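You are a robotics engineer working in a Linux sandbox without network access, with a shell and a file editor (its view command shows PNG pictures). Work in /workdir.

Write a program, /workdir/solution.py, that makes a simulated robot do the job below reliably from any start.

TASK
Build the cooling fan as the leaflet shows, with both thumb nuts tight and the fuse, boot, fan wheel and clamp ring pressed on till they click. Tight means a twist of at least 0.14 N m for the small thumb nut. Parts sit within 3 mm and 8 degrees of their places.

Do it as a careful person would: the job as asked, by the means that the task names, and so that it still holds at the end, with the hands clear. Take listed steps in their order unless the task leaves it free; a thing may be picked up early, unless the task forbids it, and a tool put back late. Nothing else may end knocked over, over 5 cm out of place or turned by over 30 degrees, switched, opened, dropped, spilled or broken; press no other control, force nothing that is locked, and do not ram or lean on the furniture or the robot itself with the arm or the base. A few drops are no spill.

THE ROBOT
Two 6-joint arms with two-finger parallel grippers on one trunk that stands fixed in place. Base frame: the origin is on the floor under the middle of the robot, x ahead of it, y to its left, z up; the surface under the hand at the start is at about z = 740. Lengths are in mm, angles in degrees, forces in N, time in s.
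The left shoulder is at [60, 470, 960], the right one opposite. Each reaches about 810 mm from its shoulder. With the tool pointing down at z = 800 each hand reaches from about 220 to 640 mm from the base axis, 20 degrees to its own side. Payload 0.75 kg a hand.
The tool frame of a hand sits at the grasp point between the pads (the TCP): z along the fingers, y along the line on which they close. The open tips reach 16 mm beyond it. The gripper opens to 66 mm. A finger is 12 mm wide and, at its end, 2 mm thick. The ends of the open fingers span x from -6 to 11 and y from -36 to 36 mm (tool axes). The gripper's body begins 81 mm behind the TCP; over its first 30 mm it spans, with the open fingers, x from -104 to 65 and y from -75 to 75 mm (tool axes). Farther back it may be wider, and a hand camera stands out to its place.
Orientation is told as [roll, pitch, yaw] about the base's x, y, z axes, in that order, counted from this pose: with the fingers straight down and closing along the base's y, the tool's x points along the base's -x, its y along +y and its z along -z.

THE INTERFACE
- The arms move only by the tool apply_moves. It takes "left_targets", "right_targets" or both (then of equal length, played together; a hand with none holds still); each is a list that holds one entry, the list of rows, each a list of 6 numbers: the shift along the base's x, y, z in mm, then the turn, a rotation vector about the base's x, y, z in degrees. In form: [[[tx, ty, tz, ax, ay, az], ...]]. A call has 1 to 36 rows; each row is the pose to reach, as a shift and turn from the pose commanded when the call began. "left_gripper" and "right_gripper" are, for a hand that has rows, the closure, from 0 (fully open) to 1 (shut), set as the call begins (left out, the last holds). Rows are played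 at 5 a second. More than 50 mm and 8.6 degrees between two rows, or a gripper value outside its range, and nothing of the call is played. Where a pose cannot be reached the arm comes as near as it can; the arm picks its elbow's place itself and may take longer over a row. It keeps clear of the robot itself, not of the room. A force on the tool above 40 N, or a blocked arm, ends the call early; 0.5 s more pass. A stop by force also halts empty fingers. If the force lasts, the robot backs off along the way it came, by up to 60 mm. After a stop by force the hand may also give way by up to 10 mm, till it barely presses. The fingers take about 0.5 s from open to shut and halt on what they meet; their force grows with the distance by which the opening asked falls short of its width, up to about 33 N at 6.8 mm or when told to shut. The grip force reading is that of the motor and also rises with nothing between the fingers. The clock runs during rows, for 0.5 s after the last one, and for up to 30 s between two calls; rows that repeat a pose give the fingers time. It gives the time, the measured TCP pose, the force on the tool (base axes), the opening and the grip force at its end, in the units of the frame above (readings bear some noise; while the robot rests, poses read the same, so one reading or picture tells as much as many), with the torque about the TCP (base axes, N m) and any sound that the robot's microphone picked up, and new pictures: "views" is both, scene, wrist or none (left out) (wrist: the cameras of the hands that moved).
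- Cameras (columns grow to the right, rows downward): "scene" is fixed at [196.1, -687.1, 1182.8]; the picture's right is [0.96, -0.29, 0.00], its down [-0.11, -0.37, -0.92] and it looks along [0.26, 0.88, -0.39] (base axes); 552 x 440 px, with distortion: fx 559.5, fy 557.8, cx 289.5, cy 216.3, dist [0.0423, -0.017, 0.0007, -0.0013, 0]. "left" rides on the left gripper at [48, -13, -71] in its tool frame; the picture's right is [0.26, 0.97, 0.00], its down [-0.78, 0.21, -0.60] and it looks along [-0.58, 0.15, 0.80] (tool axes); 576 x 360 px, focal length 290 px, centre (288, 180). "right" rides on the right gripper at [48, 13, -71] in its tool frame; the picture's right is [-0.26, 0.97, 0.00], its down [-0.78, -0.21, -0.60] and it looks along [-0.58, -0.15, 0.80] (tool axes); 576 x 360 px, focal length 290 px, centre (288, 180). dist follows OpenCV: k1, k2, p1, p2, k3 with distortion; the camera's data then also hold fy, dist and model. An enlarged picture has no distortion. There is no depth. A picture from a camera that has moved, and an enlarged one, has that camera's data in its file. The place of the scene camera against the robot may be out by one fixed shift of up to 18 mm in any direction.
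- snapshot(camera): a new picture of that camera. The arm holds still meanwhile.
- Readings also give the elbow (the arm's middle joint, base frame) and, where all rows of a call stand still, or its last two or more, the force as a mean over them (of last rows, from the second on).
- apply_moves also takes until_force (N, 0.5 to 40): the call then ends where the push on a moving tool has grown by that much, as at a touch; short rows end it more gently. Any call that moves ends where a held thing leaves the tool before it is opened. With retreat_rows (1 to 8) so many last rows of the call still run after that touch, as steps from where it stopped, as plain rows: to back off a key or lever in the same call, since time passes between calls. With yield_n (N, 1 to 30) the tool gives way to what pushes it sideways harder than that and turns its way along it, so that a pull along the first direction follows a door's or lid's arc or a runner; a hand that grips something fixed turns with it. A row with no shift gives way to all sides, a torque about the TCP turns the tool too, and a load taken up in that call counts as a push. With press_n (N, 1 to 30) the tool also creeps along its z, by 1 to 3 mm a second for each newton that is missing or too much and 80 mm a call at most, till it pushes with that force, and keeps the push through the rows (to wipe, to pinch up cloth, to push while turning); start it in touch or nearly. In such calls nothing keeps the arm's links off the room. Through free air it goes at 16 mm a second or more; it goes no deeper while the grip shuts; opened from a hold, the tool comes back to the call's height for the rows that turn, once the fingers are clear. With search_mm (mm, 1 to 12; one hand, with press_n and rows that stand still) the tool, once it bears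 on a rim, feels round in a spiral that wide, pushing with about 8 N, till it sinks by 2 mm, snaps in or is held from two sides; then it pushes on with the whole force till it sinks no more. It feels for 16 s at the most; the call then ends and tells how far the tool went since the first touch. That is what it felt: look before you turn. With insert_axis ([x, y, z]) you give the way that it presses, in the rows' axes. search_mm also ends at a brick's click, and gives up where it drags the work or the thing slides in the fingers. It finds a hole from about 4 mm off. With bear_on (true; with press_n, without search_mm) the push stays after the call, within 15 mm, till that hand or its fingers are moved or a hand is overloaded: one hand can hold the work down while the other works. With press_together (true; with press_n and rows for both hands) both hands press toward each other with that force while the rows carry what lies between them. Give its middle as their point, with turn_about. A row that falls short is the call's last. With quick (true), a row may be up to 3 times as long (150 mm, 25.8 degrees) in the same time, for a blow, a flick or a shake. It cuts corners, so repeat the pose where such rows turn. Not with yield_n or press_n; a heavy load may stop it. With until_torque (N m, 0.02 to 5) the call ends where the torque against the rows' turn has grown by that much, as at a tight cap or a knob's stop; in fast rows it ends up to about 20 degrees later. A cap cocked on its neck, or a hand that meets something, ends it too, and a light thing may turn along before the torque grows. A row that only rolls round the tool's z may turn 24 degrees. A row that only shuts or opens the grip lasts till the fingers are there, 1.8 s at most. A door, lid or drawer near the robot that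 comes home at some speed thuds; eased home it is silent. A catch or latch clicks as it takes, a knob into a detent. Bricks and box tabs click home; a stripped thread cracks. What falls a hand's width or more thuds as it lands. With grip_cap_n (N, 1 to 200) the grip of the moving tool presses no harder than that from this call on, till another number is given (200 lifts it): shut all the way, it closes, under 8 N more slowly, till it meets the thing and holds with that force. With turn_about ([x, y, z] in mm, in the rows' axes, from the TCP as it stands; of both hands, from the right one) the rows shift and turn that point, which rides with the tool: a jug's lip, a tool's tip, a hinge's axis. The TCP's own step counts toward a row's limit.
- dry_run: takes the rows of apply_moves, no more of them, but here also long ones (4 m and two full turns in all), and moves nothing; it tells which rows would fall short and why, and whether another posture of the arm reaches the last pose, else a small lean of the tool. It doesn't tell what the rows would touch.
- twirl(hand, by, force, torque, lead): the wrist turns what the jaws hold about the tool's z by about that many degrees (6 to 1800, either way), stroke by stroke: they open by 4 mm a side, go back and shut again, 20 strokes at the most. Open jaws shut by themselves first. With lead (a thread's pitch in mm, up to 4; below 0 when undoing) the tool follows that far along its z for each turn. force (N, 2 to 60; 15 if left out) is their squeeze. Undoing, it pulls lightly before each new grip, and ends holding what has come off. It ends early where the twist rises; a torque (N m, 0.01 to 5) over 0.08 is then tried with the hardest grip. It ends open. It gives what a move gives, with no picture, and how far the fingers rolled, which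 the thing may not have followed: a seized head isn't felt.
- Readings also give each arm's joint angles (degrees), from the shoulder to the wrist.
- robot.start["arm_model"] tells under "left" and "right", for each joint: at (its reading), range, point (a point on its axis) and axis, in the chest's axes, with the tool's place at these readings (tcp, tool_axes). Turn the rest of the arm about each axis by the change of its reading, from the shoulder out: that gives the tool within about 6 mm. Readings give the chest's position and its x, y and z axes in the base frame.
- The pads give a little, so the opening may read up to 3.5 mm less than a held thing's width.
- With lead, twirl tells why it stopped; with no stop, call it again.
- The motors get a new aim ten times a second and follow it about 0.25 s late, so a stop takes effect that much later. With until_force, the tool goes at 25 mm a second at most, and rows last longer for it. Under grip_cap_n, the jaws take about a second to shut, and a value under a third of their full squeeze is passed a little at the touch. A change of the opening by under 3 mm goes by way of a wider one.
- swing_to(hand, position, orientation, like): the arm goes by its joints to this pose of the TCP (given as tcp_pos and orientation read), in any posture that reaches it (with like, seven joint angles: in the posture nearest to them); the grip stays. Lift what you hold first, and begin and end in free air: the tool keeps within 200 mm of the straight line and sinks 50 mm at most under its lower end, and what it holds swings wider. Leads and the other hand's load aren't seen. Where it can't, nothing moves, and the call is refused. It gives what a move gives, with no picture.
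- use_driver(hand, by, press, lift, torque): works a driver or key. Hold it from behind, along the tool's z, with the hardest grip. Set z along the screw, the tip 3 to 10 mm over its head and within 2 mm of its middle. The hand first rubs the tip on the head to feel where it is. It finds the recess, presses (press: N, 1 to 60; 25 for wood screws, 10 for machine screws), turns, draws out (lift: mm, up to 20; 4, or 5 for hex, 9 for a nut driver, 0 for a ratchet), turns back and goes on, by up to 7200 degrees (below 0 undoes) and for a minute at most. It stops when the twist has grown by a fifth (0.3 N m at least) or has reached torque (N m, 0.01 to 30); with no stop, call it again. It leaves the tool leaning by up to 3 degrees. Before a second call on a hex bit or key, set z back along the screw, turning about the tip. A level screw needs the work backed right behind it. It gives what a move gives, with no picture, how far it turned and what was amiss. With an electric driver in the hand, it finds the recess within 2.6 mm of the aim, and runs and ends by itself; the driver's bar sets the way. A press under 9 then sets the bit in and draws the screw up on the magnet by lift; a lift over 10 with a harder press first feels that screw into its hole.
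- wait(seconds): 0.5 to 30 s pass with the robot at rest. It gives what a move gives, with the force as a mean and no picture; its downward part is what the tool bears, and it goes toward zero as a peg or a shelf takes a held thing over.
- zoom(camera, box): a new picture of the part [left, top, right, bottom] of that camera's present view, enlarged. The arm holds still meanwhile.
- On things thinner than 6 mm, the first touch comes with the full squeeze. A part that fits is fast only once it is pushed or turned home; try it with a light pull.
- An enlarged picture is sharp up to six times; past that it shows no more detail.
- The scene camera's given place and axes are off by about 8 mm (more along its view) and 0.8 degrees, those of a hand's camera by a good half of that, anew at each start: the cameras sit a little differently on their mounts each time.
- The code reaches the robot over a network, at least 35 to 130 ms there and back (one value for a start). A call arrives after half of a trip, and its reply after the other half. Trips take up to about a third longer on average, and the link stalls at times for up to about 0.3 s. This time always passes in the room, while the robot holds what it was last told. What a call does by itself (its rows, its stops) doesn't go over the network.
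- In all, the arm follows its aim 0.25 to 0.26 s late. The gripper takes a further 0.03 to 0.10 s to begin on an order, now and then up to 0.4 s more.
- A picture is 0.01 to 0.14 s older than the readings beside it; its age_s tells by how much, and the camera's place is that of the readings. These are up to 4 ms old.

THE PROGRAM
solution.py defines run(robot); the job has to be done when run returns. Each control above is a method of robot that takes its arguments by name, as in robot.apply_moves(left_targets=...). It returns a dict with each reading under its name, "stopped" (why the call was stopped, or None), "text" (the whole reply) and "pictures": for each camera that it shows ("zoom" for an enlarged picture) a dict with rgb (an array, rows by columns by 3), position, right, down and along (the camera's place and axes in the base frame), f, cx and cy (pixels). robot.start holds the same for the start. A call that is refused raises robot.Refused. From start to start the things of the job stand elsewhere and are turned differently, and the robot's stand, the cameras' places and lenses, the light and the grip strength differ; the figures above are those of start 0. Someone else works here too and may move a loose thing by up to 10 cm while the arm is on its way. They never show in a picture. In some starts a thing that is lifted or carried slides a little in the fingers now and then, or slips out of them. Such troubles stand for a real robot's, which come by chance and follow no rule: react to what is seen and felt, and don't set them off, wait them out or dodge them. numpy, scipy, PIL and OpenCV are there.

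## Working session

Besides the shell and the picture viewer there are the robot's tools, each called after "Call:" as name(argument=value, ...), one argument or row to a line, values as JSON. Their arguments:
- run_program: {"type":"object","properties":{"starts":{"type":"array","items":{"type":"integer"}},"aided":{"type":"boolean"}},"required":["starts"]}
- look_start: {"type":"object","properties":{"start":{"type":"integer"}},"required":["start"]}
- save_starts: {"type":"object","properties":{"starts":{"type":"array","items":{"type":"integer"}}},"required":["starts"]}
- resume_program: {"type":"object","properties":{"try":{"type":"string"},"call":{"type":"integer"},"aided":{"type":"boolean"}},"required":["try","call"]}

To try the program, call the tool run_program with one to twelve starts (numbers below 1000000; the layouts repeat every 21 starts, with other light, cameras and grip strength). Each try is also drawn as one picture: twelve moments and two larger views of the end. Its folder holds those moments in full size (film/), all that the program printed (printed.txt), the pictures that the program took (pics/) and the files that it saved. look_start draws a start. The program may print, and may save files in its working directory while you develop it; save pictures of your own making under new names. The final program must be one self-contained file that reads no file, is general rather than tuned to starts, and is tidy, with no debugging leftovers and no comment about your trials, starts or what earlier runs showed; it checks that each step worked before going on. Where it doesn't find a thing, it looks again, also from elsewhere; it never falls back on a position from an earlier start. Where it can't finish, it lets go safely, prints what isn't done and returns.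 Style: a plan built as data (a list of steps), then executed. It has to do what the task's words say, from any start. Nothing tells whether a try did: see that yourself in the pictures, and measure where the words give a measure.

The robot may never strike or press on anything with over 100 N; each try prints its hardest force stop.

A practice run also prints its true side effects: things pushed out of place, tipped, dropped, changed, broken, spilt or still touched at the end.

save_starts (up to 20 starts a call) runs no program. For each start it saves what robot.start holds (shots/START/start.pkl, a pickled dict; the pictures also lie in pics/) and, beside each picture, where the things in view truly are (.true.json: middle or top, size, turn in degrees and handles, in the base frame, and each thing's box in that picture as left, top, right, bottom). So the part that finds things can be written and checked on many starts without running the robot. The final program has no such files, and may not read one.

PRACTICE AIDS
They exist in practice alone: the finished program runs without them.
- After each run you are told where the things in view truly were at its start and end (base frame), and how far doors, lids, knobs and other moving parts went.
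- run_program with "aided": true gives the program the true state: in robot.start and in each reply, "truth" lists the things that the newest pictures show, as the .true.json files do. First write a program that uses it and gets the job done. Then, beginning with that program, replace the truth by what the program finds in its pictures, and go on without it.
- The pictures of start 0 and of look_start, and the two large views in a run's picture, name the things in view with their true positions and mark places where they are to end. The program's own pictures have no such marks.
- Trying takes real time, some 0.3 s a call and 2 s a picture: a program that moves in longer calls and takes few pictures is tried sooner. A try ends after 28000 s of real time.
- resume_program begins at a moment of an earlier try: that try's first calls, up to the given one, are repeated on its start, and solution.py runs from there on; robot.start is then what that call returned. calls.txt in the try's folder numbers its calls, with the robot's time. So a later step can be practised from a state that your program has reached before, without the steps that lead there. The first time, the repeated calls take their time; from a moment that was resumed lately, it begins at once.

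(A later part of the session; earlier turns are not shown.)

```bash
cd /workdir; cat src/80_skills.py src/90_run.py
```

```text
# ---------------------------------------------------------------------------
# Setting a part on its seat, watched from the side by the other hand
# ---------------------------------------------------------------------------

TOE = shift(8.5, 0.0, FINGERTIP[2])
ASTRAY = 4.5
MOST_TAMPS = 4


def post_watcher(world, arm, tools, points):
    """Put the other hand where it sees some points from the side while this one works through the tool poses."""
    watcher, focus = arm.other, points.mean(0)
    busy = np.vstack([arm.balls(joints) for joints in arm.joints_for(tools)])
    screens = [(arm.shape(), tools[0]), (BASE, world.base), *[(part.shape, part.pose) for part in world.parts if part.fitted]]
    own_view = heading(focus - (tools[0] @ arm.mount)[:3, 3])

    def cost(tool):
        view, awkward = watcher.view_from(tool, FULL_WIDTH), posture_cost(watcher, tool)
        if np.isinf(awkward) or ball_gap(watcher.balls(watcher.joints_for(tool)), busy) < 45 or tool[2, 3] < 110:
            return np.inf
        in_line = np.cos(np.radians(heading(focus - view.eye) - own_view))
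        return awkward / 3 + 8 * in_line ** 2 + norm(focus - view.eye) / 60 + 8 * (1 - view.shows(points, screens).mean())

    posts = [facing(watcher, focus, swerve, slope, distance) for swerve in range(-75, 76, 15)
             for slope in (18, 28) for distance in (230, 280, 340, 400)]
    costs, present = [cost(post) for post in posts], cost(watcher.pose)
    for index in np.argsort(costs)[:4]:
        if costs[index] + 1.2 >= present or travel(world, watcher, watcher.joints_for(posts[index]), FULL_WIDTH, insist=False):
            break


class Seating:
    """A held part on its way down to its seat."""

    def __init__(self, world, step, move):
        self.world, self.step, self.move, self.arm, self.part = world, step, move, move.arm, move.arm.part

    def above(self, height):
        return shift(0, 0, height) @ self.part.kind.twin(self.world.base @ self.step.seat, self.arm.pose @ self.arm.held)

    @property
    def miss(self):
        return difference(self.arm.pose @ self.arm.held, self.above(0))

    def measure(self):
        """Look at the part from both sides. Gives whether it still sits in the hand as the move was planned for."""
        arm, planned = self.arm, inv(self.move.hold.pose)
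        self.part.needs_new_hold = not measure_load(self.world, arm, [arm, arm.other])
        change = difference(self.part.kind.twin(arm.held, planned), planned)
        return not self.part.needs_new_hold and norm(change * (1, 1, 1, 0.6, 0.6, 0.6)) < 7

    def make_sure(self):
        if not self.measure():
            raise Trouble(f"the {self.part.kind.name} has slid in the fingers", 0.5)

    def arrive(self):
        world, arm, rise = self.world, self.arm, self.step.gates[0]
        tools = [shift(0, 0, height) @ self.move.end @ inv(arm.held) for height in (rise + 5, rise + 24, 0)]
        approach(world, arm, tools[1:])
        post_watcher(world, arm, tools, apply(tools[0] @ arm.held, self.part.shape.cloud[::8]))
        self.make_sure()
        lower(arm, self.above(rise + 8), 8, 2)

    def line_up(self, gate, threaded):
        lower(self.arm, self.above(gate + 5), 9, self.step.force, threaded, ASTRAY)
        lower(self.arm, self.above(gate + 2.5), 2.5, 2, threaded, ASTRAY)
        for _ in range(4):
            if norm(self.miss * SIDEWAYS * (1, 1, 0, 1, 1, 1)) < 0.7 or self.miss[2] < gate - 1:
                break
            self.arm.edge_toward(self.above(self.miss[2] - 0.5), self.arm.held, SIDEWAYS, threaded)

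    def is_on(self):
        return self.miss[2] < self.step.gates[0] - 3 and norm(self.miss[:2]) < 3.3 and norm(self.miss[3:]) < 12

    def start_on(self):
        """Ease the part onto the tip of its studs, shaft or tab. Gives whether it went."""
        gate, force = self.step.gates[0], self.step.force
        self.line_up(gate, False)
        lower(self.arm, self.above(gate - 4), 2.5, min(force, 10), False, 1.2)
        if self.miss[2] < gate - 2.5:
            lower(self.arm, self.above(max(gate - 7, 0)), 2.5, force, True, ASTRAY)
            self.measure()
        return self.is_on()

    def slide_down(self):
        """Lower the part past the heights at which it may catch. Gives whether it is still on."""
        arm, force, end = self.arm, self.step.force, -0.5 if self.step.clicks else self.move.let_go + 1
        for gate in self.step.gates[1:]:
            for attempt in range(3):
                if self.miss[2] < gate - 2.5:
                    break
                if attempt:
                    arm.glide(self.above(gate + 5) @ inv(arm.held), 4, touching=True)
                    self.measure()
                if not self.is_on():
                    return False
                self.line_up(gate, True)
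                lower(arm, self.above(gate - 4), 2.5, force, True, ASTRAY)
        if lower(arm, self.above(end), 9.0, force, True, ASTRAY) > 3:
            self.measure()
        return self.is_on()

    def descend(self):
        arm = self.arm
        for _ in range(4):
            if not self.is_on():
                self.make_sure()
            if (self.is_on() or self.start_on()) and self.slide_down():
                release(self.world, arm)
                return
            arm.glide(shift(0, 0, self.step.gates[0] + 9 - self.miss[2]) @ arm.pose, 5)
            for each in self.world.arms:
                each.forget(100)
        self.part.needs_new_hold, self.part.slot_seen = True, False
        raise Trouble(f"the {self.part.kind.name} doesn't go on", 2)


def plan_tamp(world, part, drop):
    """The arm and the tool pose with which the fingertips can press a part down by some way."""
    height, opening = part.kind.crown
    cloud, crown = world.obstacles(part), shift(apply(part.pose, height * UP))
    tools = np.array([crown @ leaning(azimuth, lean) @ inv(TOE) for azimuth in range(-120, 121, 10) for lean in range(0, 66, 5)])
    options = sorted(((cost, arm, tool) for arm in world.arms for cost, tool in zip(posture_cost(arm, tools), tools)),
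                     key=lambda option: option[0])
    for cost, arm, tool in options:
        if np.isfinite(cost + posture_cost(arm, backed(tool, HOVER))):
            ways = [backed(tool, HOVER), backed(tool, 15), shift(0, 0, 1) @ tool, shift(0, 0, 1 - drop) @ tool]
            if min(*hand_gaps(arm, opening, ways, cloud), gap(arm.shape(opening), shift(0, 0, 3) @ tool, part.cloud)[1]) > 0.5:
                return arm, tool
    part.tamps = MOST_TAMPS
    raise Trouble(f"the fingertips don't reach the {part.kind.name}", 2)


def seat_miss(world, part, step):
    return difference(part.pose, part.kind.twin(world.base @ step.seat, part.pose))


def check_seat(world, part, step):
    """See where a part that is on its studs or shaft has come to rest. Gives how far it stands proud."""
    seat = part.kind.twin(world.base @ step.seat, part.pose)
    height = max(part.pose[2, 3] - seat[2, 3], 0) + 4
    for height in (height, step.gates[0]):
        part.pose = seat
        pictures = world.look(*[(arm, np.vstack([part.cloud, part.cloud + height * UP]), 8) for arm in world.arms])
        fit = fit_over(world, part, pictures, seat, height)
        if fit.score > SEEN:
            part.pose = part.kind.twin(fit.pose, seat)
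            return (part.cloud - apply(seat, part.shape.cloud))[:, 2].max()
    world.lose(part)
    raise Trouble(f"the {part.kind.name} isn't on its seat")


def bed_down(world, part, step):
    """Check a part that has been let go over its seat, and press it down if it needs that. Gives whether it is home.

    A part whose ends look alike and which doesn't click when it is pressed home is the wrong way up.
    """
    def is_home():
        is_down = check_seat(world, part, step) < 2 + 0.3 * min(part.tamps, 3)
        is_mute = step.clicks and not world.arms[0].clicked
        if is_down and is_mute and part.tamps and part.kind.reversible:
            part.pose, part.has_a_top, part.tamps = part.kind.twin(part.pose, TOOL_DOWN), True, 0
            raise Trouble(f"the {part.kind.name} doesn't click", 2)
        if part.kind.slotted and abs(seat_miss(world, part, step)[5]) > part.skew_allowed:
            part.tamps, part.skew_allowed = MOST_TAMPS, part.skew_allowed + 0.7
            raise Trouble(f"the {part.kind.name} sits askew")
        return is_down and (not is_mute or part.tamps > 1)

    if min(norm(arm.pose[:3, 3] - part.middle) for arm in world.arms) < 120 and is_home():
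        return True
    drop = max(part.pose[2, 3] - step.seat[2, 3], 0)
    arm, tool = plan_tamp(world, part, min(drop, 10))
    approach(world, arm, [backed(tool, HOVER), tool], part.kind.crown[1] + 20)
    post_watcher(world, arm, [backed(tool, HOVER), tool], part.cloud[::8])
    crown = apply(part.pose, part.kind.crown[0] * UP)
    if is_home():
        return True
    tool, arm.held = shift(apply(part.pose, part.kind.crown[0] * UP) - crown) @ tool, TOE
    part.tamps += 1
    arm.glide(backed(tool, 6), 6)
    arm.settle(shift(0, 0, 3.5) @ tool @ TOE, TOE, 0.8)
    arm.grip(part.kind.crown[1], grip_cap_n=6)
    lower(arm, shift(0, 0, -min(drop, 10) - 1.5) @ tool @ TOE, 2.5, min(step.force + 2 * part.tamps, 16))
    arm.glide(backed(arm.pose, 4), 4)
    arm.glide(backed(arm.pose, HOVER), 12, part.kind.crown[1] + 8)
    arm.grip(part.kind.crown[1] + 20, grip_cap_n=200)
    return False


def is_threaded(world, part, step):
    miss = seat_miss(world, part, step)
    if world.holder(part) or part.has_a_top and tilt_of(part.pose) > 90:
        return False
    return norm(miss[:2]) < 4.5 and -4 < miss[2] < step.gates[0] - 1 and norm(miss[3:] * (1, 1, 0.6)) < 20


def fit_part(world, step):
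    """Do the next thing that brings the part of a step onto its seat. Gives whether it is there."""
    parts = [part for part in world.parts if part.kind is step.kind and not part.fitted]
    empty_hands(world, parts)
    if not parts:
        search(world, step)
        return False
    part = min(parts, key=lambda part: (not world.holder(part), len(part.failed_grips) // 2, norm(part.middle - step.seat[:3, 3])))
    threaded, holder = is_threaded(world, part, step), world.holder(part)
    if threaded and part.tamps < MOST_TAMPS:
        if bed_down(world, part, step):
            world.build_in(part, step.seat)
        return part.fitted
    move = plan_move(world, part, step)
    if not move:
        if holder:
            put_away(world, holder)
        else:
            make_room(world, part)
    elif threaded and move.is_last:
        part.tamps = 0
        grasp(world, part, move)
        Seating(world, step, move).descend()
    elif not holder:
        pick(world, part, move)
        if part.kind.slotted and not part.slot_seen:
            show_foot(world, move.arm)
    elif move.is_last:
        seating = Seating(world, step, move)
        seating.arrive()
        seating.descend()
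    else:
        put_down(world, holder, move.end)
    return False


# ---------------------------------------------------------------------------
# The plan, as the leaflet shows it
# ---------------------------------------------------------------------------

PLAN = [
    Step("find the fan's base", get_ready),
    Step("put a grommet on the left stud", fit_part, GROMMET, shift(AXIS_X, STUD_Y, 18), (67,), 14, slides=8),
    Step("put a grommet on the right stud", fit_part, GROMMET, shift(AXIS_X, -STUD_Y, 18), (67,), 14, slides=8),
    Step("put the silver bracket on the studs", fit_part, SILVER, shift(AXIS_X, 0, 28), (57, 42), 8, slides=24),
    Step("bring the work within easy reach", arrange_bench, optional=True),
    Step("put the stator on the studs", fit_part, STATOR, shift(AXIS_X, 0, 40), (45, 30), 6.5, slides=20),
    Step("set the rotor into the stator", fit_part, ROTOR, shift(AXIS_X, 0, 29.5), (17,), 6.5, slides=4),
    Step("put the collar on the shaft", fit_part, COLLAR, shift(AXIS_X, 0, 56.4), (55,), 8, slides=30),
    Step("put the gold bracket on", fit_part, GOLD, shift(AXIS_X, 0, 56), (46, 29, 14), 8, slides=4),
    Step("start a thumb nut on the left stud", fit_part, NUT, shift(AXIS_X, STUD_Y, 79), (6,), 6.5),
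    Step("tighten the left thumb nut", tighten, NUT, shift(AXIS_X, STUD_Y, 74)),
    Step("start a thumb nut on the right stud", fit_part, NUT, shift(AXIS_X, -STUD_Y, 79), (6,), 6.5),
    Step("tighten the right thumb nut", tighten, NUT, shift(AXIS_X, -STUD_Y, 74)),
    Step("press the fuse on the left tab", fit_part, FUSE, shift(26, 11, 64), (7,), 10, slides=4, clicks=True),
    Step("press the boot on the right tab", fit_part, BOOT, shift(26, -11, 64), (7,), 10, slides=4, clicks=True),
    Step("press the fan wheel on the shaft", fit_part, WHEEL, shift(AXIS_X, 0, 90), (22,), 10, clicks=True),
    Step("press the clamp ring on the wheel", fit_part, RING, shift(AXIS_X, 0, 122), (9,), 10, clicks=True),
]


def recover(world):
    """Come clear of the bench, and see whether the hands still hold what they did."""
    world.pause(1.0)
    for arm in world.arms:
        for attempt in range(8):
            if arm.part and arm.width < SHUT:
                world.lose(arm.part)
                arm.part = None
            if room_at(arm, arm.joints, arm.width, world.obstacles()) > 14:
                break
            with contextlib.suppress(Trouble):
                if not arm.part and attempt == 0 and arm.width > SHUT:
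                    arm.grip(arm.width + 6, grip_cap_n=200)
                arm.glide(shift(0, 0, 14) @ arm.pose if arm.part else backed(arm.pose, 14), 6)
        if not arm.order_is_known:
            with contextlib.suppress(Trouble):
                arm.swing_to(raised(arm, arm.joints, arm.pose[2, 3] + 20))


def carry_out(world, step):
    """Work on a step till it is done; gives the last trouble if there has been too much of it."""
    patience, trouble = 12.0, Trouble("it takes too long")
    for arm in world.arms:
        arm.clicked = False
    while patience > 0:
        patience -= 0.15
        try:
            if step.action(world, step):
                return None
        except Trouble as error:
            patience, trouble = patience - error.weight, error
            recover(world)
        except (ArithmeticError, LookupError, ValueError, cv2.error) as error:
            patience, trouble = patience - 2, Trouble(f"what it sees makes no sense ({error})")
            recover(world)
    return trouble


def withdraw(world):
    """Put down what is held and take the hands clear."""
    for arm in world.arms:
        for _ in range(3):
            try:
                if arm.part:
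                    put_away(world, arm)
                travel(world, arm, home(arm))
                stand_back(world, arm, 0, 36, 400)
                break
            except Trouble:
                recover(world)


def run(robot):
    world = World(robot)
    for done, step in enumerate(PLAN):
        trouble = carry_out(world, step)
        if trouble and not step.optional:
            print(f"Giving up, as {trouble}. Not done:", "; ".join(step.task for step in PLAN[done:]))
            break
    else:
        print("The fan is built.")
    withdraw(world)
```

```bash
cd /workdir; sed -n 286,312p src/50_arm.py; sed -n 1,22p src/60_world.py; sed -n 170,186p src/40_vision.py; sed -n 168,178p src/65_plan.py; sed -n 205,216p src/65_plan.py
```

```text
            scatter = (0.02 + 0.1 * abs(np.sign(step) * friction - slack)) * np.linalg.norm(used, axis=0)
            steps.append((norm(miss - used @ step) ** 2 + norm(scatter) ** 2, step))
        path = self.sparing([self.joints + min(steps[1:], key=lambda entry: entry[0])[1]])
        self.follow(path, None, touching, self.strain(point, -push * UP))

    def settle(self, goal, point, within, tries=4, weights=SIDEWAYS):
        """Bring a frame that rides with the tool to the goal. Gives the weighted miss."""
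        for attempt in range(tries + 1):
            miss = norm(difference(goal, self.pose @ point) * weights)
            if miss < within or attempt == tries:
                return miss
            self.edge_toward(goal, point, weights)

    def grip(self, width, **options):
        """Set the opening and leave the orders as they are."""
        self.send([self.ordered], width, **options)

    def swing_to(self, joints):
        """Go through free air to joint angles, by a move that also fixes what is ordered."""
        pose = self.stand @ forward(joints)
        orientation = Rotation.from_matrix((pose @ TOOL_DOWN)[:3, :3]).as_euler("xyz", degrees=True)
        self.call("swing_to", hand=self.name, position=pose[:3, 3].tolist(), orientation=orientation.tolist(),
                  like=self.reply[f"{self.name}_joint angles"])
        self.ordered, self.order_is_known = joints, True
        self.forget(100)

# ---------------------------------------------------------------------------
# What the robot knows of the bench
# ---------------------------------------------------------------------------

@dataclass(eq=False)
class Part:
    kind: Kind
    pose: np.ndarray
    information: np.ndarray = field(default_factory=lambda: sureness(4, 6))
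    fitted: bool = False
    slot_seen: bool = False
    needs_new_hold: bool = False
    has_a_top: bool = False
    failed_grips: list = field(default_factory=list)
    vain_tries: int = 0
    tamps: int = 0
    skew_allowed: float = 6.0
    turned: float = 0.0

    @property
    def shape(self):
    fit, warps = Fit(pose, information=prior), 0 * doubts
    for blur in (slop, max(slop / 3, 0.25), 0.12):
        views = []
        for picture, which in zip(pictures, np.eye(len(pictures))):
            drawn = trace(shape, pose, picture, screens, stride)
            if len(drawn.points) >= 6:
                scale = picture.scale(apply(pose, drawn.points.mean(0)))
                outward = drawn.pixels - picture.project(apply(pose, shape.middle))
                warp = which @ warps.reshape(-1, 3)
                drawn.pixels = drawn.pixels + outward * warp[0] + scale * warp[1:]
                views.append((picture, drawn, scale, np.kron(which, np.c_[(outward * drawn.normals).sum(1), scale * drawn.normals]),
                              *edges_near(picture, drawn, int(np.clip(2 * blur * scale, 4, 48)))))
        if not views:
            return Fit(pose, information=prior)
        for ease in (0.8, 0.6, 0.45, 0.33, 0.25):
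            information = block_diag(prior, np.diag(1 / doubts ** 2))
            pull = np.r_[prior @ difference(anchor, pose), -warps / doubts ** 2]
    cloud = world.obstacles(part)

    # The cost of each (place, arm, hold, twin) by reach alone; room is checked once it is on the cheapest way.
    costs, openings = np.full((len(places), 2, len(holds), len(twins)), np.inf, np.float32), {}
    for index, place in enumerate(places):
        tools = (place @ grips).swapaxes(0, 1)
        likely = (tools[..., 2, 2] < (-0.25 if index == seat else -0.5)) & (abs(tools[..., 2, 1]) < (0.75 if index == 0 else 0.25))
        tools = tools[likely]
        above = shift(0, 0, step.gates[0] + 15) @ tools if index == seat else backed(tools, HOVER)
        for number, arm in enumerate(world.arms):
            costs[index, number][likely] = np.maximum(posture_cost(arm, tools), posture_cost(arm, above))
        way = cheapest_way(cheapest, goals)
        if not way:
            break
        keys = [(index, *divmod(choice, len(holds))) for index, choice in way]
        keys = [(*key, int(costs[key].argmin())) for key in keys]
        unchecked = [key for key in keys if key not in openings]
        if not unchecked:
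            start, end = (places[index] @ twins[twin] for index, _, _, twin in keys[:2])
            return Move(world.arms[keys[0][1]], holds[keys[0][2]], start, end, openings[keys[0]], keys[1][0] == seat, openings[keys[1]])
        for key in set(unchecked):
            check(*key)
    return plan_move(world, part, step, phase + 1.25) if phase < 3 and not holder else None
```

```bash
cd /workdir; cat src/70_find.py
```

```text
# ---------------------------------------------------------------------------
# Finding the kit, and learning from it how the arms' readings err
# ---------------------------------------------------------------------------

def aimed(arm, focus, azimuth, slope, distance):
    """The tool pose from which the camera looks at a point."""
    along = apply(turn(0, 0, azimuth) @ turn(0, slope, 0), (1, 0, 0))
    tool = leaning(azimuth, 54 - slope)
    tool = swing((tool @ arm.mount)[:3, 2], along) @ tool
    return placed(tool @ arm.mount, focus - distance * along) @ inv(arm.mount)


def facing(arm, focus, swerve, slope, distance):
    """The same, with the azimuth counted from the line between the shoulder and the point."""
    return aimed(arm, np.array(focus, float), heading(focus - arm.shoulder[:3, 3]) + swerve, slope, distance)


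def stand_back(world, arm, swerve, slope, distance):
    """Bring a hand to where it looks at the fan: from farther off, and then more straight on, where its reach calls for that."""
    posts = arm.joints_for([facing(arm, (0, 0, 80), share * swerve * arm.side, 32 + share * (slope - 32), distance + more)
                            for share in (1, 0.7, 0.4, 0) for more in range(0, 300, 30)])
    travel(world, arm, posts[np.argmax(np.minimum(joint_margin(posts), 15))], FULL_WIDTH)


def scene_picture(world, raw):
    camera = shift(raw["position"])
    camera[:3, :3] = Rotation.from_matrix(np.transpose([raw["right"], raw["down"], raw["along"]])).as_matrix()
    return Picture(raw, world.robot_base @ camera)


def spot_kit(world, picture):
    guesses = [shift(x, y, 0) @ turn(0, 0, yaw) for x in range(-120, 121, 60) for y in range(-280, 281, 70) for yaw in range(-8, 9, 4)]
    starts = [placed(pose, picture.on_level(picture.project(pose[:3, 3]), 0))
              for _, pose in slide(world.bench, guesses, picture, 45, 4, stride=2)[:8]]
    return best_fit(refine(world.bench, pose, [picture], sureness((30, 30, 8), (1.5, 1.5, 4)), 8) for pose in starts)


def find_kit(world):
    def pictures():
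        height, width = world.robot.start["pictures"]["scene"]["rgb"].shape[:2]
        yield scene_picture(world, world.robot.zoom(camera="scene", box=[0, 0, width, height])["pictures"]["zoom"])
        for arm in world.arms:
            travel(world, arm, arm.joints_for(facing(arm, (0, 0, 0), 0, 50, 420)))
            world.pause()
            yield arm.snapshot()

    for picture in pictures():
        fit = spot_kit(world, picture)
        if fit.score > 0.42:
            world.place_kit(inv(world.robot_base) @ upright(fit.pose, 0))
            return
    raise Trouble("the fan's base is nowhere to be seen")


def calibrate(world, arm):
    """Learn how the camera sits on the hand and where the hand truly is, beginning with the clearest picture."""
    stations, scores = [], []
    for swerve, slope, distance in ((-15, 44, 370), (20, 38, 330), (0, 30, 280)):
        stand_back(world, arm, swerve, slope, distance)
        world.pause()
        stations.append((arm.joints, world.robot.snapshot(camera=arm.name)["pictures"][arm.name]))
    arm.find_mount([world.robot.start["pictures"][arm.name], *[raw for _, raw in stations]])
    for arm.joints, raw in stations:
        fit = world.sight(world.landmarks, [arm.picture(raw)], np.eye(4), arm.scene_doubt())
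        scores.append(fit.score if fit else 0)
    is_seen = max(scores) > 0.47
    for index in np.argsort(scores)[::-1] if is_seen else ():
        arm.joints, raw = stations[index]
        arm.forget(150)
        world.take_bearings(arm, [arm.picture(raw)])
    world.pause()
    travel(world, arm, home(arm))
    if not is_seen:
        arm.doubt *= 1.4
        raise Trouble(f"the {arm.name} hand doesn't see the fan's base", 2)


# ---------------------------------------------------------------------------
# Finding the loose parts
# ---------------------------------------------------------------------------

# Shares of a part's edges that have to be found.
SEEN, CLEARLY_SEEN = 0.42, 0.6


def get_ready(world, _):
    for arm in world.arms:
        arm.swing_to(home(arm))
    find_kit(world)
    for arm in world.arms:
        calibrate(world, arm)
    return True


def bench_cells(world, step, height=7.0):
    """Points over the ground, all over the stretch of bench where parts may lie, and which are in the open."""
    x, y = np.meshgrid(np.arange(-370, 160, step), np.arange(-470, 471, step), indexing="ij")
    cells = np.dstack([x, y, x * 0.0])
    cells[..., 2] = world.floor(cells.reshape(-1, 3)).reshape(x.shape) + height
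    return cells, (apply(inv(world.robot_base), cells)[..., 0] > 215) & (LEAFLET.distance(cells) > 6)


def outlooks(world, wanted, count, distance):
    """Arms and tool poses from which some points are seen best, each from as many sides as can be."""
    spacing, cloud = max(np.ptp(wanted, axis=0)) / 9 + 20, world.obstacles()[::10]
    foci = np.unique((wanted / spacing).round() * spacing * (1, 1, 0), axis=0)
    posts = [(arm, facing(arm, focus, swerve, slope, distance)) for arm in world.arms for focus in foci
             for swerve, slope in ((0, 72), (0, 56), (0, 40), (-40, 50), (40, 50))]
    posts = [(arm, tool) for arm, tool in posts if joint_margin(joints := arm.joints_for(tool)) > 10
             and trunk_gap(arm, joints) > 30 and room_at(arm, joints, FULL_WIDTH, cloud) > 19]
    if not posts:
        return outlooks(world, wanted, count, distance + 40) if distance < 500 else []
    views = [arm.view_from(tool, FULL_WIDTH) for arm, tool in posts]
    sharpness = np.array([view.shows(wanted, [(world.fan, np.eye(4))]) * view.holds(view.project(wanted), 12)
                          * np.minimum(1.1 * distance / np.linalg.norm(wanted - view.eye, axis=1), 1) ** 2 for view in views])
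    need, chosen = np.ones(len(wanted)), []
    for _ in range(count):
        chosen.append(int(np.argmax(sharpness @ need)))
        need *= 1 - 0.7 * sharpness[chosen[-1]]
        sharpness *= [[0.6 if norm(view.eye - views[chosen[-1]].eye) < 90 else 1] for view in views]
    return sorted((posts[index] for index in chosen), key=lambda post: (post[0].side, post[0].side * post[1][1, 3]))


def overlook(world, wanted, count, distance):
    pictures = []
    for arm, tool in outlooks(world, wanted, count, distance):
        travel(world, arm, arm.joints_for(tool), FULL_WIDTH)
        world.pause()
        pictures.append(arm.mosaic(world.look((arm, None, 0))[0]))
    return pictures


def clutter_at(picture, points):
    """How much the edges around some points run in all directions, as they do on a part and not along the board."""
    shrink = 2 ** round(np.log2(picture.focal / 400))
    ways = picture.edge_field(shrink)[..., :2] * QUANTUM
    strength = np.linalg.norm(ways, axis=2, keepdims=True)
    around = cv2.GaussianBlur(np.dstack([ways, strength]) * strength, (0, 0), 5)
    around = cv2.remap(around, (picture.project(points) / shrink).astype(np.float32), None, cv2.INTER_LINEAR)
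    return around[..., 2] - np.hypot(around[..., 0], around[..., 1])


def tints_at(picture, points, around):
    """The brightness, redness and blueness at some points, set against the table as the ground around them tells it."""
    tints, grounds = (np.log(picture.colours(each) + 8) @ [[0, 1, 0], [1, -1, -1], [0, 0, 1]] for each in (points, around))
    return tints - np.median(grounds - np.outer(ground(around) == 0, TINTS["green"][:3]), 0)


def likeness(tints, colour, on_top=True):
    """How well tints suit a colour. Faces to the side are darker and mirror the ground."""
    *usual, spread = TINTS[colour]
    shade, spreads = ((0, 0, 0), (spread, 0.15, 0.14)) if on_top else ((-0.65, -0.1, -0.02), (0.6, 0.36, 0.2))
    return np.exp(-0.5 * np.linalg.norm((tints - usual - shade) / (spreads + np.abs(usual) * (0, 0.35, 0.3)), axis=-1) ** 4)


def likely_spots(world, shape, pictures):
    """Places on the bench where the pictures show something unknown in the colours of a part, the likeliest first."""
    height = min(np.ptp(shape.cloud[:, 2]) / 2 + 3, 20)
    cells, in_open = bench_cells(world, 4, height)
    colours, amounts = np.unique(shape.colours, return_counts=True)
    points, known = cells.reshape(-1, 3), [(BASE, world.base), (LEAFLET, np.eye(4)), *world.solids()]
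    sums, count = 0, 1e-6
    for picture in pictures:
        seen = picture.shows(points, known)
        if seen.any():
            tints = tints_at(picture, points, points[seen]).reshape(cells.shape)
            layers = [np.log(clutter_at(picture, cells) + 0.002), *[likeness(tints, colour) for colour in colours]]
            sums, count = sums + np.dstack(layers) * seen.reshape(*in_open.shape, 1), count + seen.reshape(*in_open.shape, 1)
    taken = np.vstack([LEAFLET.cloud, *[part.cloud for part in world.parts if not part.fitted]])
    in_open &= (count[..., 0] >= 1) & (cKDTree(taken[:, :2]).query(cells[..., :2], distance_upper_bound=9)[0] > 5)
    means = sums / count
    clutter = np.clip(np.exp(means[..., :1]) - 0.04, 0, 0.15) * in_open[..., None]
    odds = np.atleast_3d(cv2.GaussianBlur(clutter * (means[..., 1:] + 0.02), (0, 0), 0.4 + shape.radius / 12))
    odds = (odds ** (amounts ** 0.5 / np.sum(amounts ** 0.5))).prod(2) * in_open
    while odds.max() > 0:
        spot = points[odds.argmax()]
        odds[np.linalg.norm((cells - spot)[..., :2], axis=2) < 10 + shape.radius / 3] = 0
        yield spot - height * UP


def colour_match(shape, pose, picture, screens):
    """How well the colours where a part would be suit the part. They count for less on a large part, which its edges tell."""
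    around = apply(pose, shape.middle) + np.vstack([spokes(9, 2) * (shape.radius + more) for more in (6, 14, 25, 40, 90)])
    around[:, 2] = ground(around) + 0.5
    around = around[picture.shows(around, screens) & (around[:, 0] < BOARD_X[1])]
    points, normals = apply(pose, shape.skin[:, :3]), shape.skin[:, 3:] @ pose[:3, :3].T
    shows = (unit(picture.eye - points) * normals).sum(1) > 0.3
    shows[shows] = picture.shows((points + normals)[shows], [*screens, (shape, pose)])
    if len(around) < 5 or shows.sum() < 5:
        return 0.3
    tints, colours, tops = tints_at(picture, points[shows], around), shape.colours[shows], normals[shows, 2] > 0.5
    groups = [likeness(tints[(colours == colour) & (tops == top)], colour, top) for colour, top in set(zip(colours, tops))]
    match = np.average([np.log(0.04 + np.percentile(group, 65)) for group in groups], weights=[len(group) ** 0.5 for group in groups])
    return min(1.0, 1.25 * np.exp(match)) ** (0.4 if shape.radius > 50 else 1)


def views_of(point, radius, pictures, screens):
    """The pictures that show the space around a point, the best first."""
    around = point + np.vstack([spokes(1, 1) * radius * 0.7 + 3 * UP, UP])
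    worth = np.array([picture.shows(around, screens).mean() ** 3 * picture.scale(point) for picture in pictures])
    return [pictures[index] for index in np.argsort(-worth) if worth[index] > 0.25 * worth.max()]


def verified(shape, pose, floor, first, pictures, screens):
    """Find from further pictures how far off a part seen in a first one is, and how well it fits there."""
    middle = apply(pose, shape.middle)
    pixel, height = first.project(middle), floor + middle[2] - apply(pose, shape.cloud)[:, 2].min()
    poses = [shift(first.on_level(pixel, height + z) - middle) @ pose for z in (-12, -6, 0, 6, 12)]
    others = views_of(apply(poses[2], shape.middle), shape.radius, [each for each in pictures if each is not first], screens)[:3]
    views, starts = [first, *others], poses[2:3]
    if others:
        across = max(others, key=lambda view: angle_between(view.eye - middle, first.eye - middle))
        starts = [start for _, start in slide(shape, poses, across, 1, 1.2, screens)[:2]]
    fit = best_fit(refine(shape, start, views, sureness(4, 10), 2.5, screens) for start in starts)
    singles = [refine(shape, fit.pose, [view], sureness(1, 0.5), 1, screens) for view in views]
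    scores = np.array([single.score * colour_match(shape, single.pose, view, screens) for single, view in zip(singles, views)])
    weights = np.array([(single.share * view.scale(middle)) ** 2 + 1e-6 for single, view in zip(singles, views)])
    weights[scores.argmin()] *= 0.3 if len(views) > 2 else 1
    coverage = min(1, 0.5 + 0.35 * sum(single.share ** 2 for single in singles))
    sunk = np.clip(TABLE - apply(fit.pose, shape.cloud)[:, 2].min(), 0, 6)
    return replace(fit, pose=shift(0, 0, sunk) @ fit.pose, score=coverage * np.average(scores, weights=weights))


def rocked(shape, pose, picture, screens):
    """Fit a roughly placed part to one picture, tipping it this way and that while that helps."""
    prior = sureness((5, 5, 0.5), 12, picture.camera)
    fit = refine(shape, pose, [picture], prior, 3, screens, stride=2)
    while 0.3 < fit.score < 0.66:
        middle = shift(apply(fit.pose, shape.middle))
        tipped = best_fit(refine(shape, middle @ turn(x, y, 0) @ inv(middle) @ fit.pose, [picture], prior, 3, screens, stride=2)
                          for x, y in ((15, 0), (-15, 0), (0, 15), (0, -15)))
        if tipped.score < fit.score + 0.02:
            break
        fit = tipped
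    return fit


def can_lie(world, part, but):
    """Whether a part would rest on something, without being inside anything."""
    gaps = np.min([part.cloud[:, 2] - TABLE, *[shape.distance(apply(inv(pose), part.cloud)) for shape, pose in world.screens(but)]], 0)
    others = [(LEAFLET, shift(-4, 0, 0)), *world.solids(but)]
    inside = np.mean([shape.distance(apply(inv(pose), part.cloud)) < 2 for shape, pose in others], 1)
    return bool(-6 < gaps.min() < 8 and np.mean(gaps < -0.5) < 0.4 and inside.max() < 0.45)


def fit_near(world, kind, spot, pictures, but=None):
    """The best fit of a kind of part that lies in any way around a spot."""
    shape, screens, fits = kind.shape, [(LEAFLET, np.eye(4)), *world.screens(but)], []
    is_small = shape.radius < 30
    for picture in views_of(spot, shape.radius, pictures, screens)[:2]:
        rough = []
        for tilt in (*kind.tilts, *kind.leans):
            yaws = np.arange(0, 360 if tilt % 180 else 360 / kind.spins, np.clip(300 / shape.radius, 6, 22.5))
            slid = slide(shape, [kind.lying(spot, yaw, tilt) for yaw in yaws], picture, 0.5 * shape.radius + 6,
                         np.clip(shape.radius / 24, 0.9, 2), stride=2, screened=False, peaks=1 + is_small)
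            slid = sorted(((match * colour_match(shape, pose, picture, screens), pose) for match, pose in slid[:4 + 4 * is_small]),
                          key=lambda entry: -entry[0])
            others = [entry for entry in slid[1:] if not is_small or norm(apply(entry[1] - slid[0][1], shape.middle)) > 3]
            rough += slid[:1] + others[:1]
        for match, pose in rough:
            if match > max(0.25, 0.65 * max(entry[0] for entry in rough)):
                fit = rocked(shape, pose, picture, screens)
                if fit.score * colour_match(shape, fit.pose, picture, screens) > 0.35:
                    fit = verified(shape, fit.pose, spot[2], picture, pictures, screens)
                    fits += [fit] * can_lie(world, Part(kind, fit.pose), but)
        if best_fit(fits).score > CLEARLY_SEEN:
            break
    return best_fit(fits)


def identify(world, kinds, spot, pictures):
    """The best fit of any of some kinds of part around a spot, and that kind."""
    return max(((fit_near(world, kind, spot, pictures), kind) for kind in kinds), key=lambda entry: entry[0].score)


def spot_of(world, part):
    return np.r_[part.middle[:2], np.median(world.floor(part.cloud))]


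def missing(world):
    return [kind for kind, count in KIT.items() for _ in range(count - sum(part.kind is kind for part in world.parts))]


def confirm(world, part, alike):
    """Look from nearby and from two sides at what may be a part of one of some kinds, and note it if it is."""
    pictures = []
    for arm, tool in outlooks(world, part.cloud[::len(part.cloud) // 30], 2, 220 + part.shape.radius):
        travel(world, arm, arm.joints_for(tool), FULL_WIDTH)
        pictures += world.look((arm, part.cloud, 32))
    fit, kind = identify(world, alike, spot_of(world, part), pictures)
    if fit.score > SEEN + 0.04 and kind in missing(world):
        world.parts.append(Part(kind, fit.pose))


def find_parts(world, pictures, wanted):
    """Look for the missing parts in some pictures, the striking ones first and the wanted kind with more persistence."""
    for alike in ((WHEEL,), (STATOR,), (GOLD,), (NUT,), (FUSE,), (BOOT,), (GROMMET, RING), (SILVER,), (ROTOR,), (COLLAR,)):
        suspects, spots = [], likely_spots(world, alike[0].shape, pictures)
        for rank in range(60):
            is_urgent = wanted in alike and all(part.fitted for part in world.parts if part.kind is wanted)
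            if set(alike).isdisjoint(missing(world)) or rank > 20 and not is_urgent or (spot := next(spots, None)) is None:
                break
            fit, kind = identify(world, alike, spot, pictures)
            on_fan = int(spot[2] > 10)
            score = fit.score - 0.06 * on_fan - rank / 1000
            mistrust = 0.2 * (on_fan + sum(part.kind is kind and norm((part.middle - spot)[:2]) < 25 for part in world.elusive))
            if score - mistrust > CLEARLY_SEEN + 0.04 and kind in missing(world):
                world.parts.append(Part(kind, fit.pose))
            elif score > SEEN - 0.06:
                suspects.append((score - mistrust, Part(kind, fit.pose)))
        for _ in range(6):
            if suspects and set(alike) & set(missing(world)):
                _, likeliest = max(suspects, key=lambda entry: entry[0])
                suspects = [entry for entry in suspects if norm(entry[1].middle - likeliest.middle) > 8]
                if can_lie(world, likeliest, None):
                    confirm(world, likeliest, alike)


def refit(world, part, pictures, reach, prior):
    """Fit a part to pictures, starting from what is known of it; the first picture is searched that far."""
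    screens = world.screens(part)

    def fitted(pose, slop):
        fit = refine(part.shape, pose, pictures, prior.information, slop, screens, prior.pose, size_doubt=0.015)
        return replace(fit, score=fit.score * min(0.3 + 2 * fit.share, 1))

    slid = slide(part.shape, [prior.pose], pictures[0], reach, 0.7, screens)
    return best_fit([fitted(prior.pose, 1.0), *[fitted(pose, slop) for _, pose in slid for slop in (1.0, 2.5)]])


def is_doubtful(fit):
    return fit.score < CLEARLY_SEEN or abs(fit.grown) > 0.035


def fit_over(world, part, pictures, seat, height):
    """Fit a part that is on its seat or hangs up to some height over it."""
    return best_fit(refit(world, part, pictures, 3, Fit(shift(0, 0, z) @ seat, information=sureness((0.8, 0.8, 4), 2.5)))
                    for z in np.arange(0, height + 4, 4))


def forget_moved(world, pictures):
    """Drop the loose parts that some pictures show not to be where they were."""
    for part in [part for part in world.resting() if not part.fitted]:
        views = views_of(part.middle, part.shape.radius, pictures, world.screens(part))[:3]
        fits = [refit(world, part, [view], 5, Fit(part.pose, information=sureness(3, 3))) for view in views if view.scale(part.middle) > 1.7]
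        if any(fit.share > 0.8 for fit in fits) and best_fit(fits).score < SEEN:
            world.lose(part)


def search(world, step):
    """Look for the part of a step: around where it was last seen, then all over the bench and from nearer by."""
    kind, seat = step.kind, world.base @ step.seat
    cells, in_open = bench_cells(world, 30)
    cells, wanting = cells[in_open], missing(world).count(kind)
    rounds = [(cells[(abs(cells[:, 1]) < 390) & (cells[:, 0] > -300)], 8, 360), (cells, 12, 280)]
    if kind in world.last_seen:
        rounds.insert(0, (cells[np.argsort(np.linalg.norm((cells - world.last_seen[kind])[:, :2], axis=1))[:50]], 3, 290))
    for wanted, count, distance in rounds:
        pictures = overlook(world, wanted, count, distance)
        forget_moved(world, pictures)
        views = views_of(apply(seat, kind.shape.middle), kind.shape.radius, pictures, world.screens())[:3]
        if kind in world.last_seen and norm((world.last_seen[kind] - seat[:3, 3])[:2]) < 25 and views:
            fit = fit_over(world, Part(kind, seat), views, seat, step.gates[0])
            if fit.score > SEEN + 0.08:
                world.parts.append(Part(kind, fit.pose))
        find_parts(world, pictures, kind)
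        if missing(world).count(kind) < wanting:
            return
    raise Trouble(f"the {kind.name} is nowhere to be seen", 4)
```

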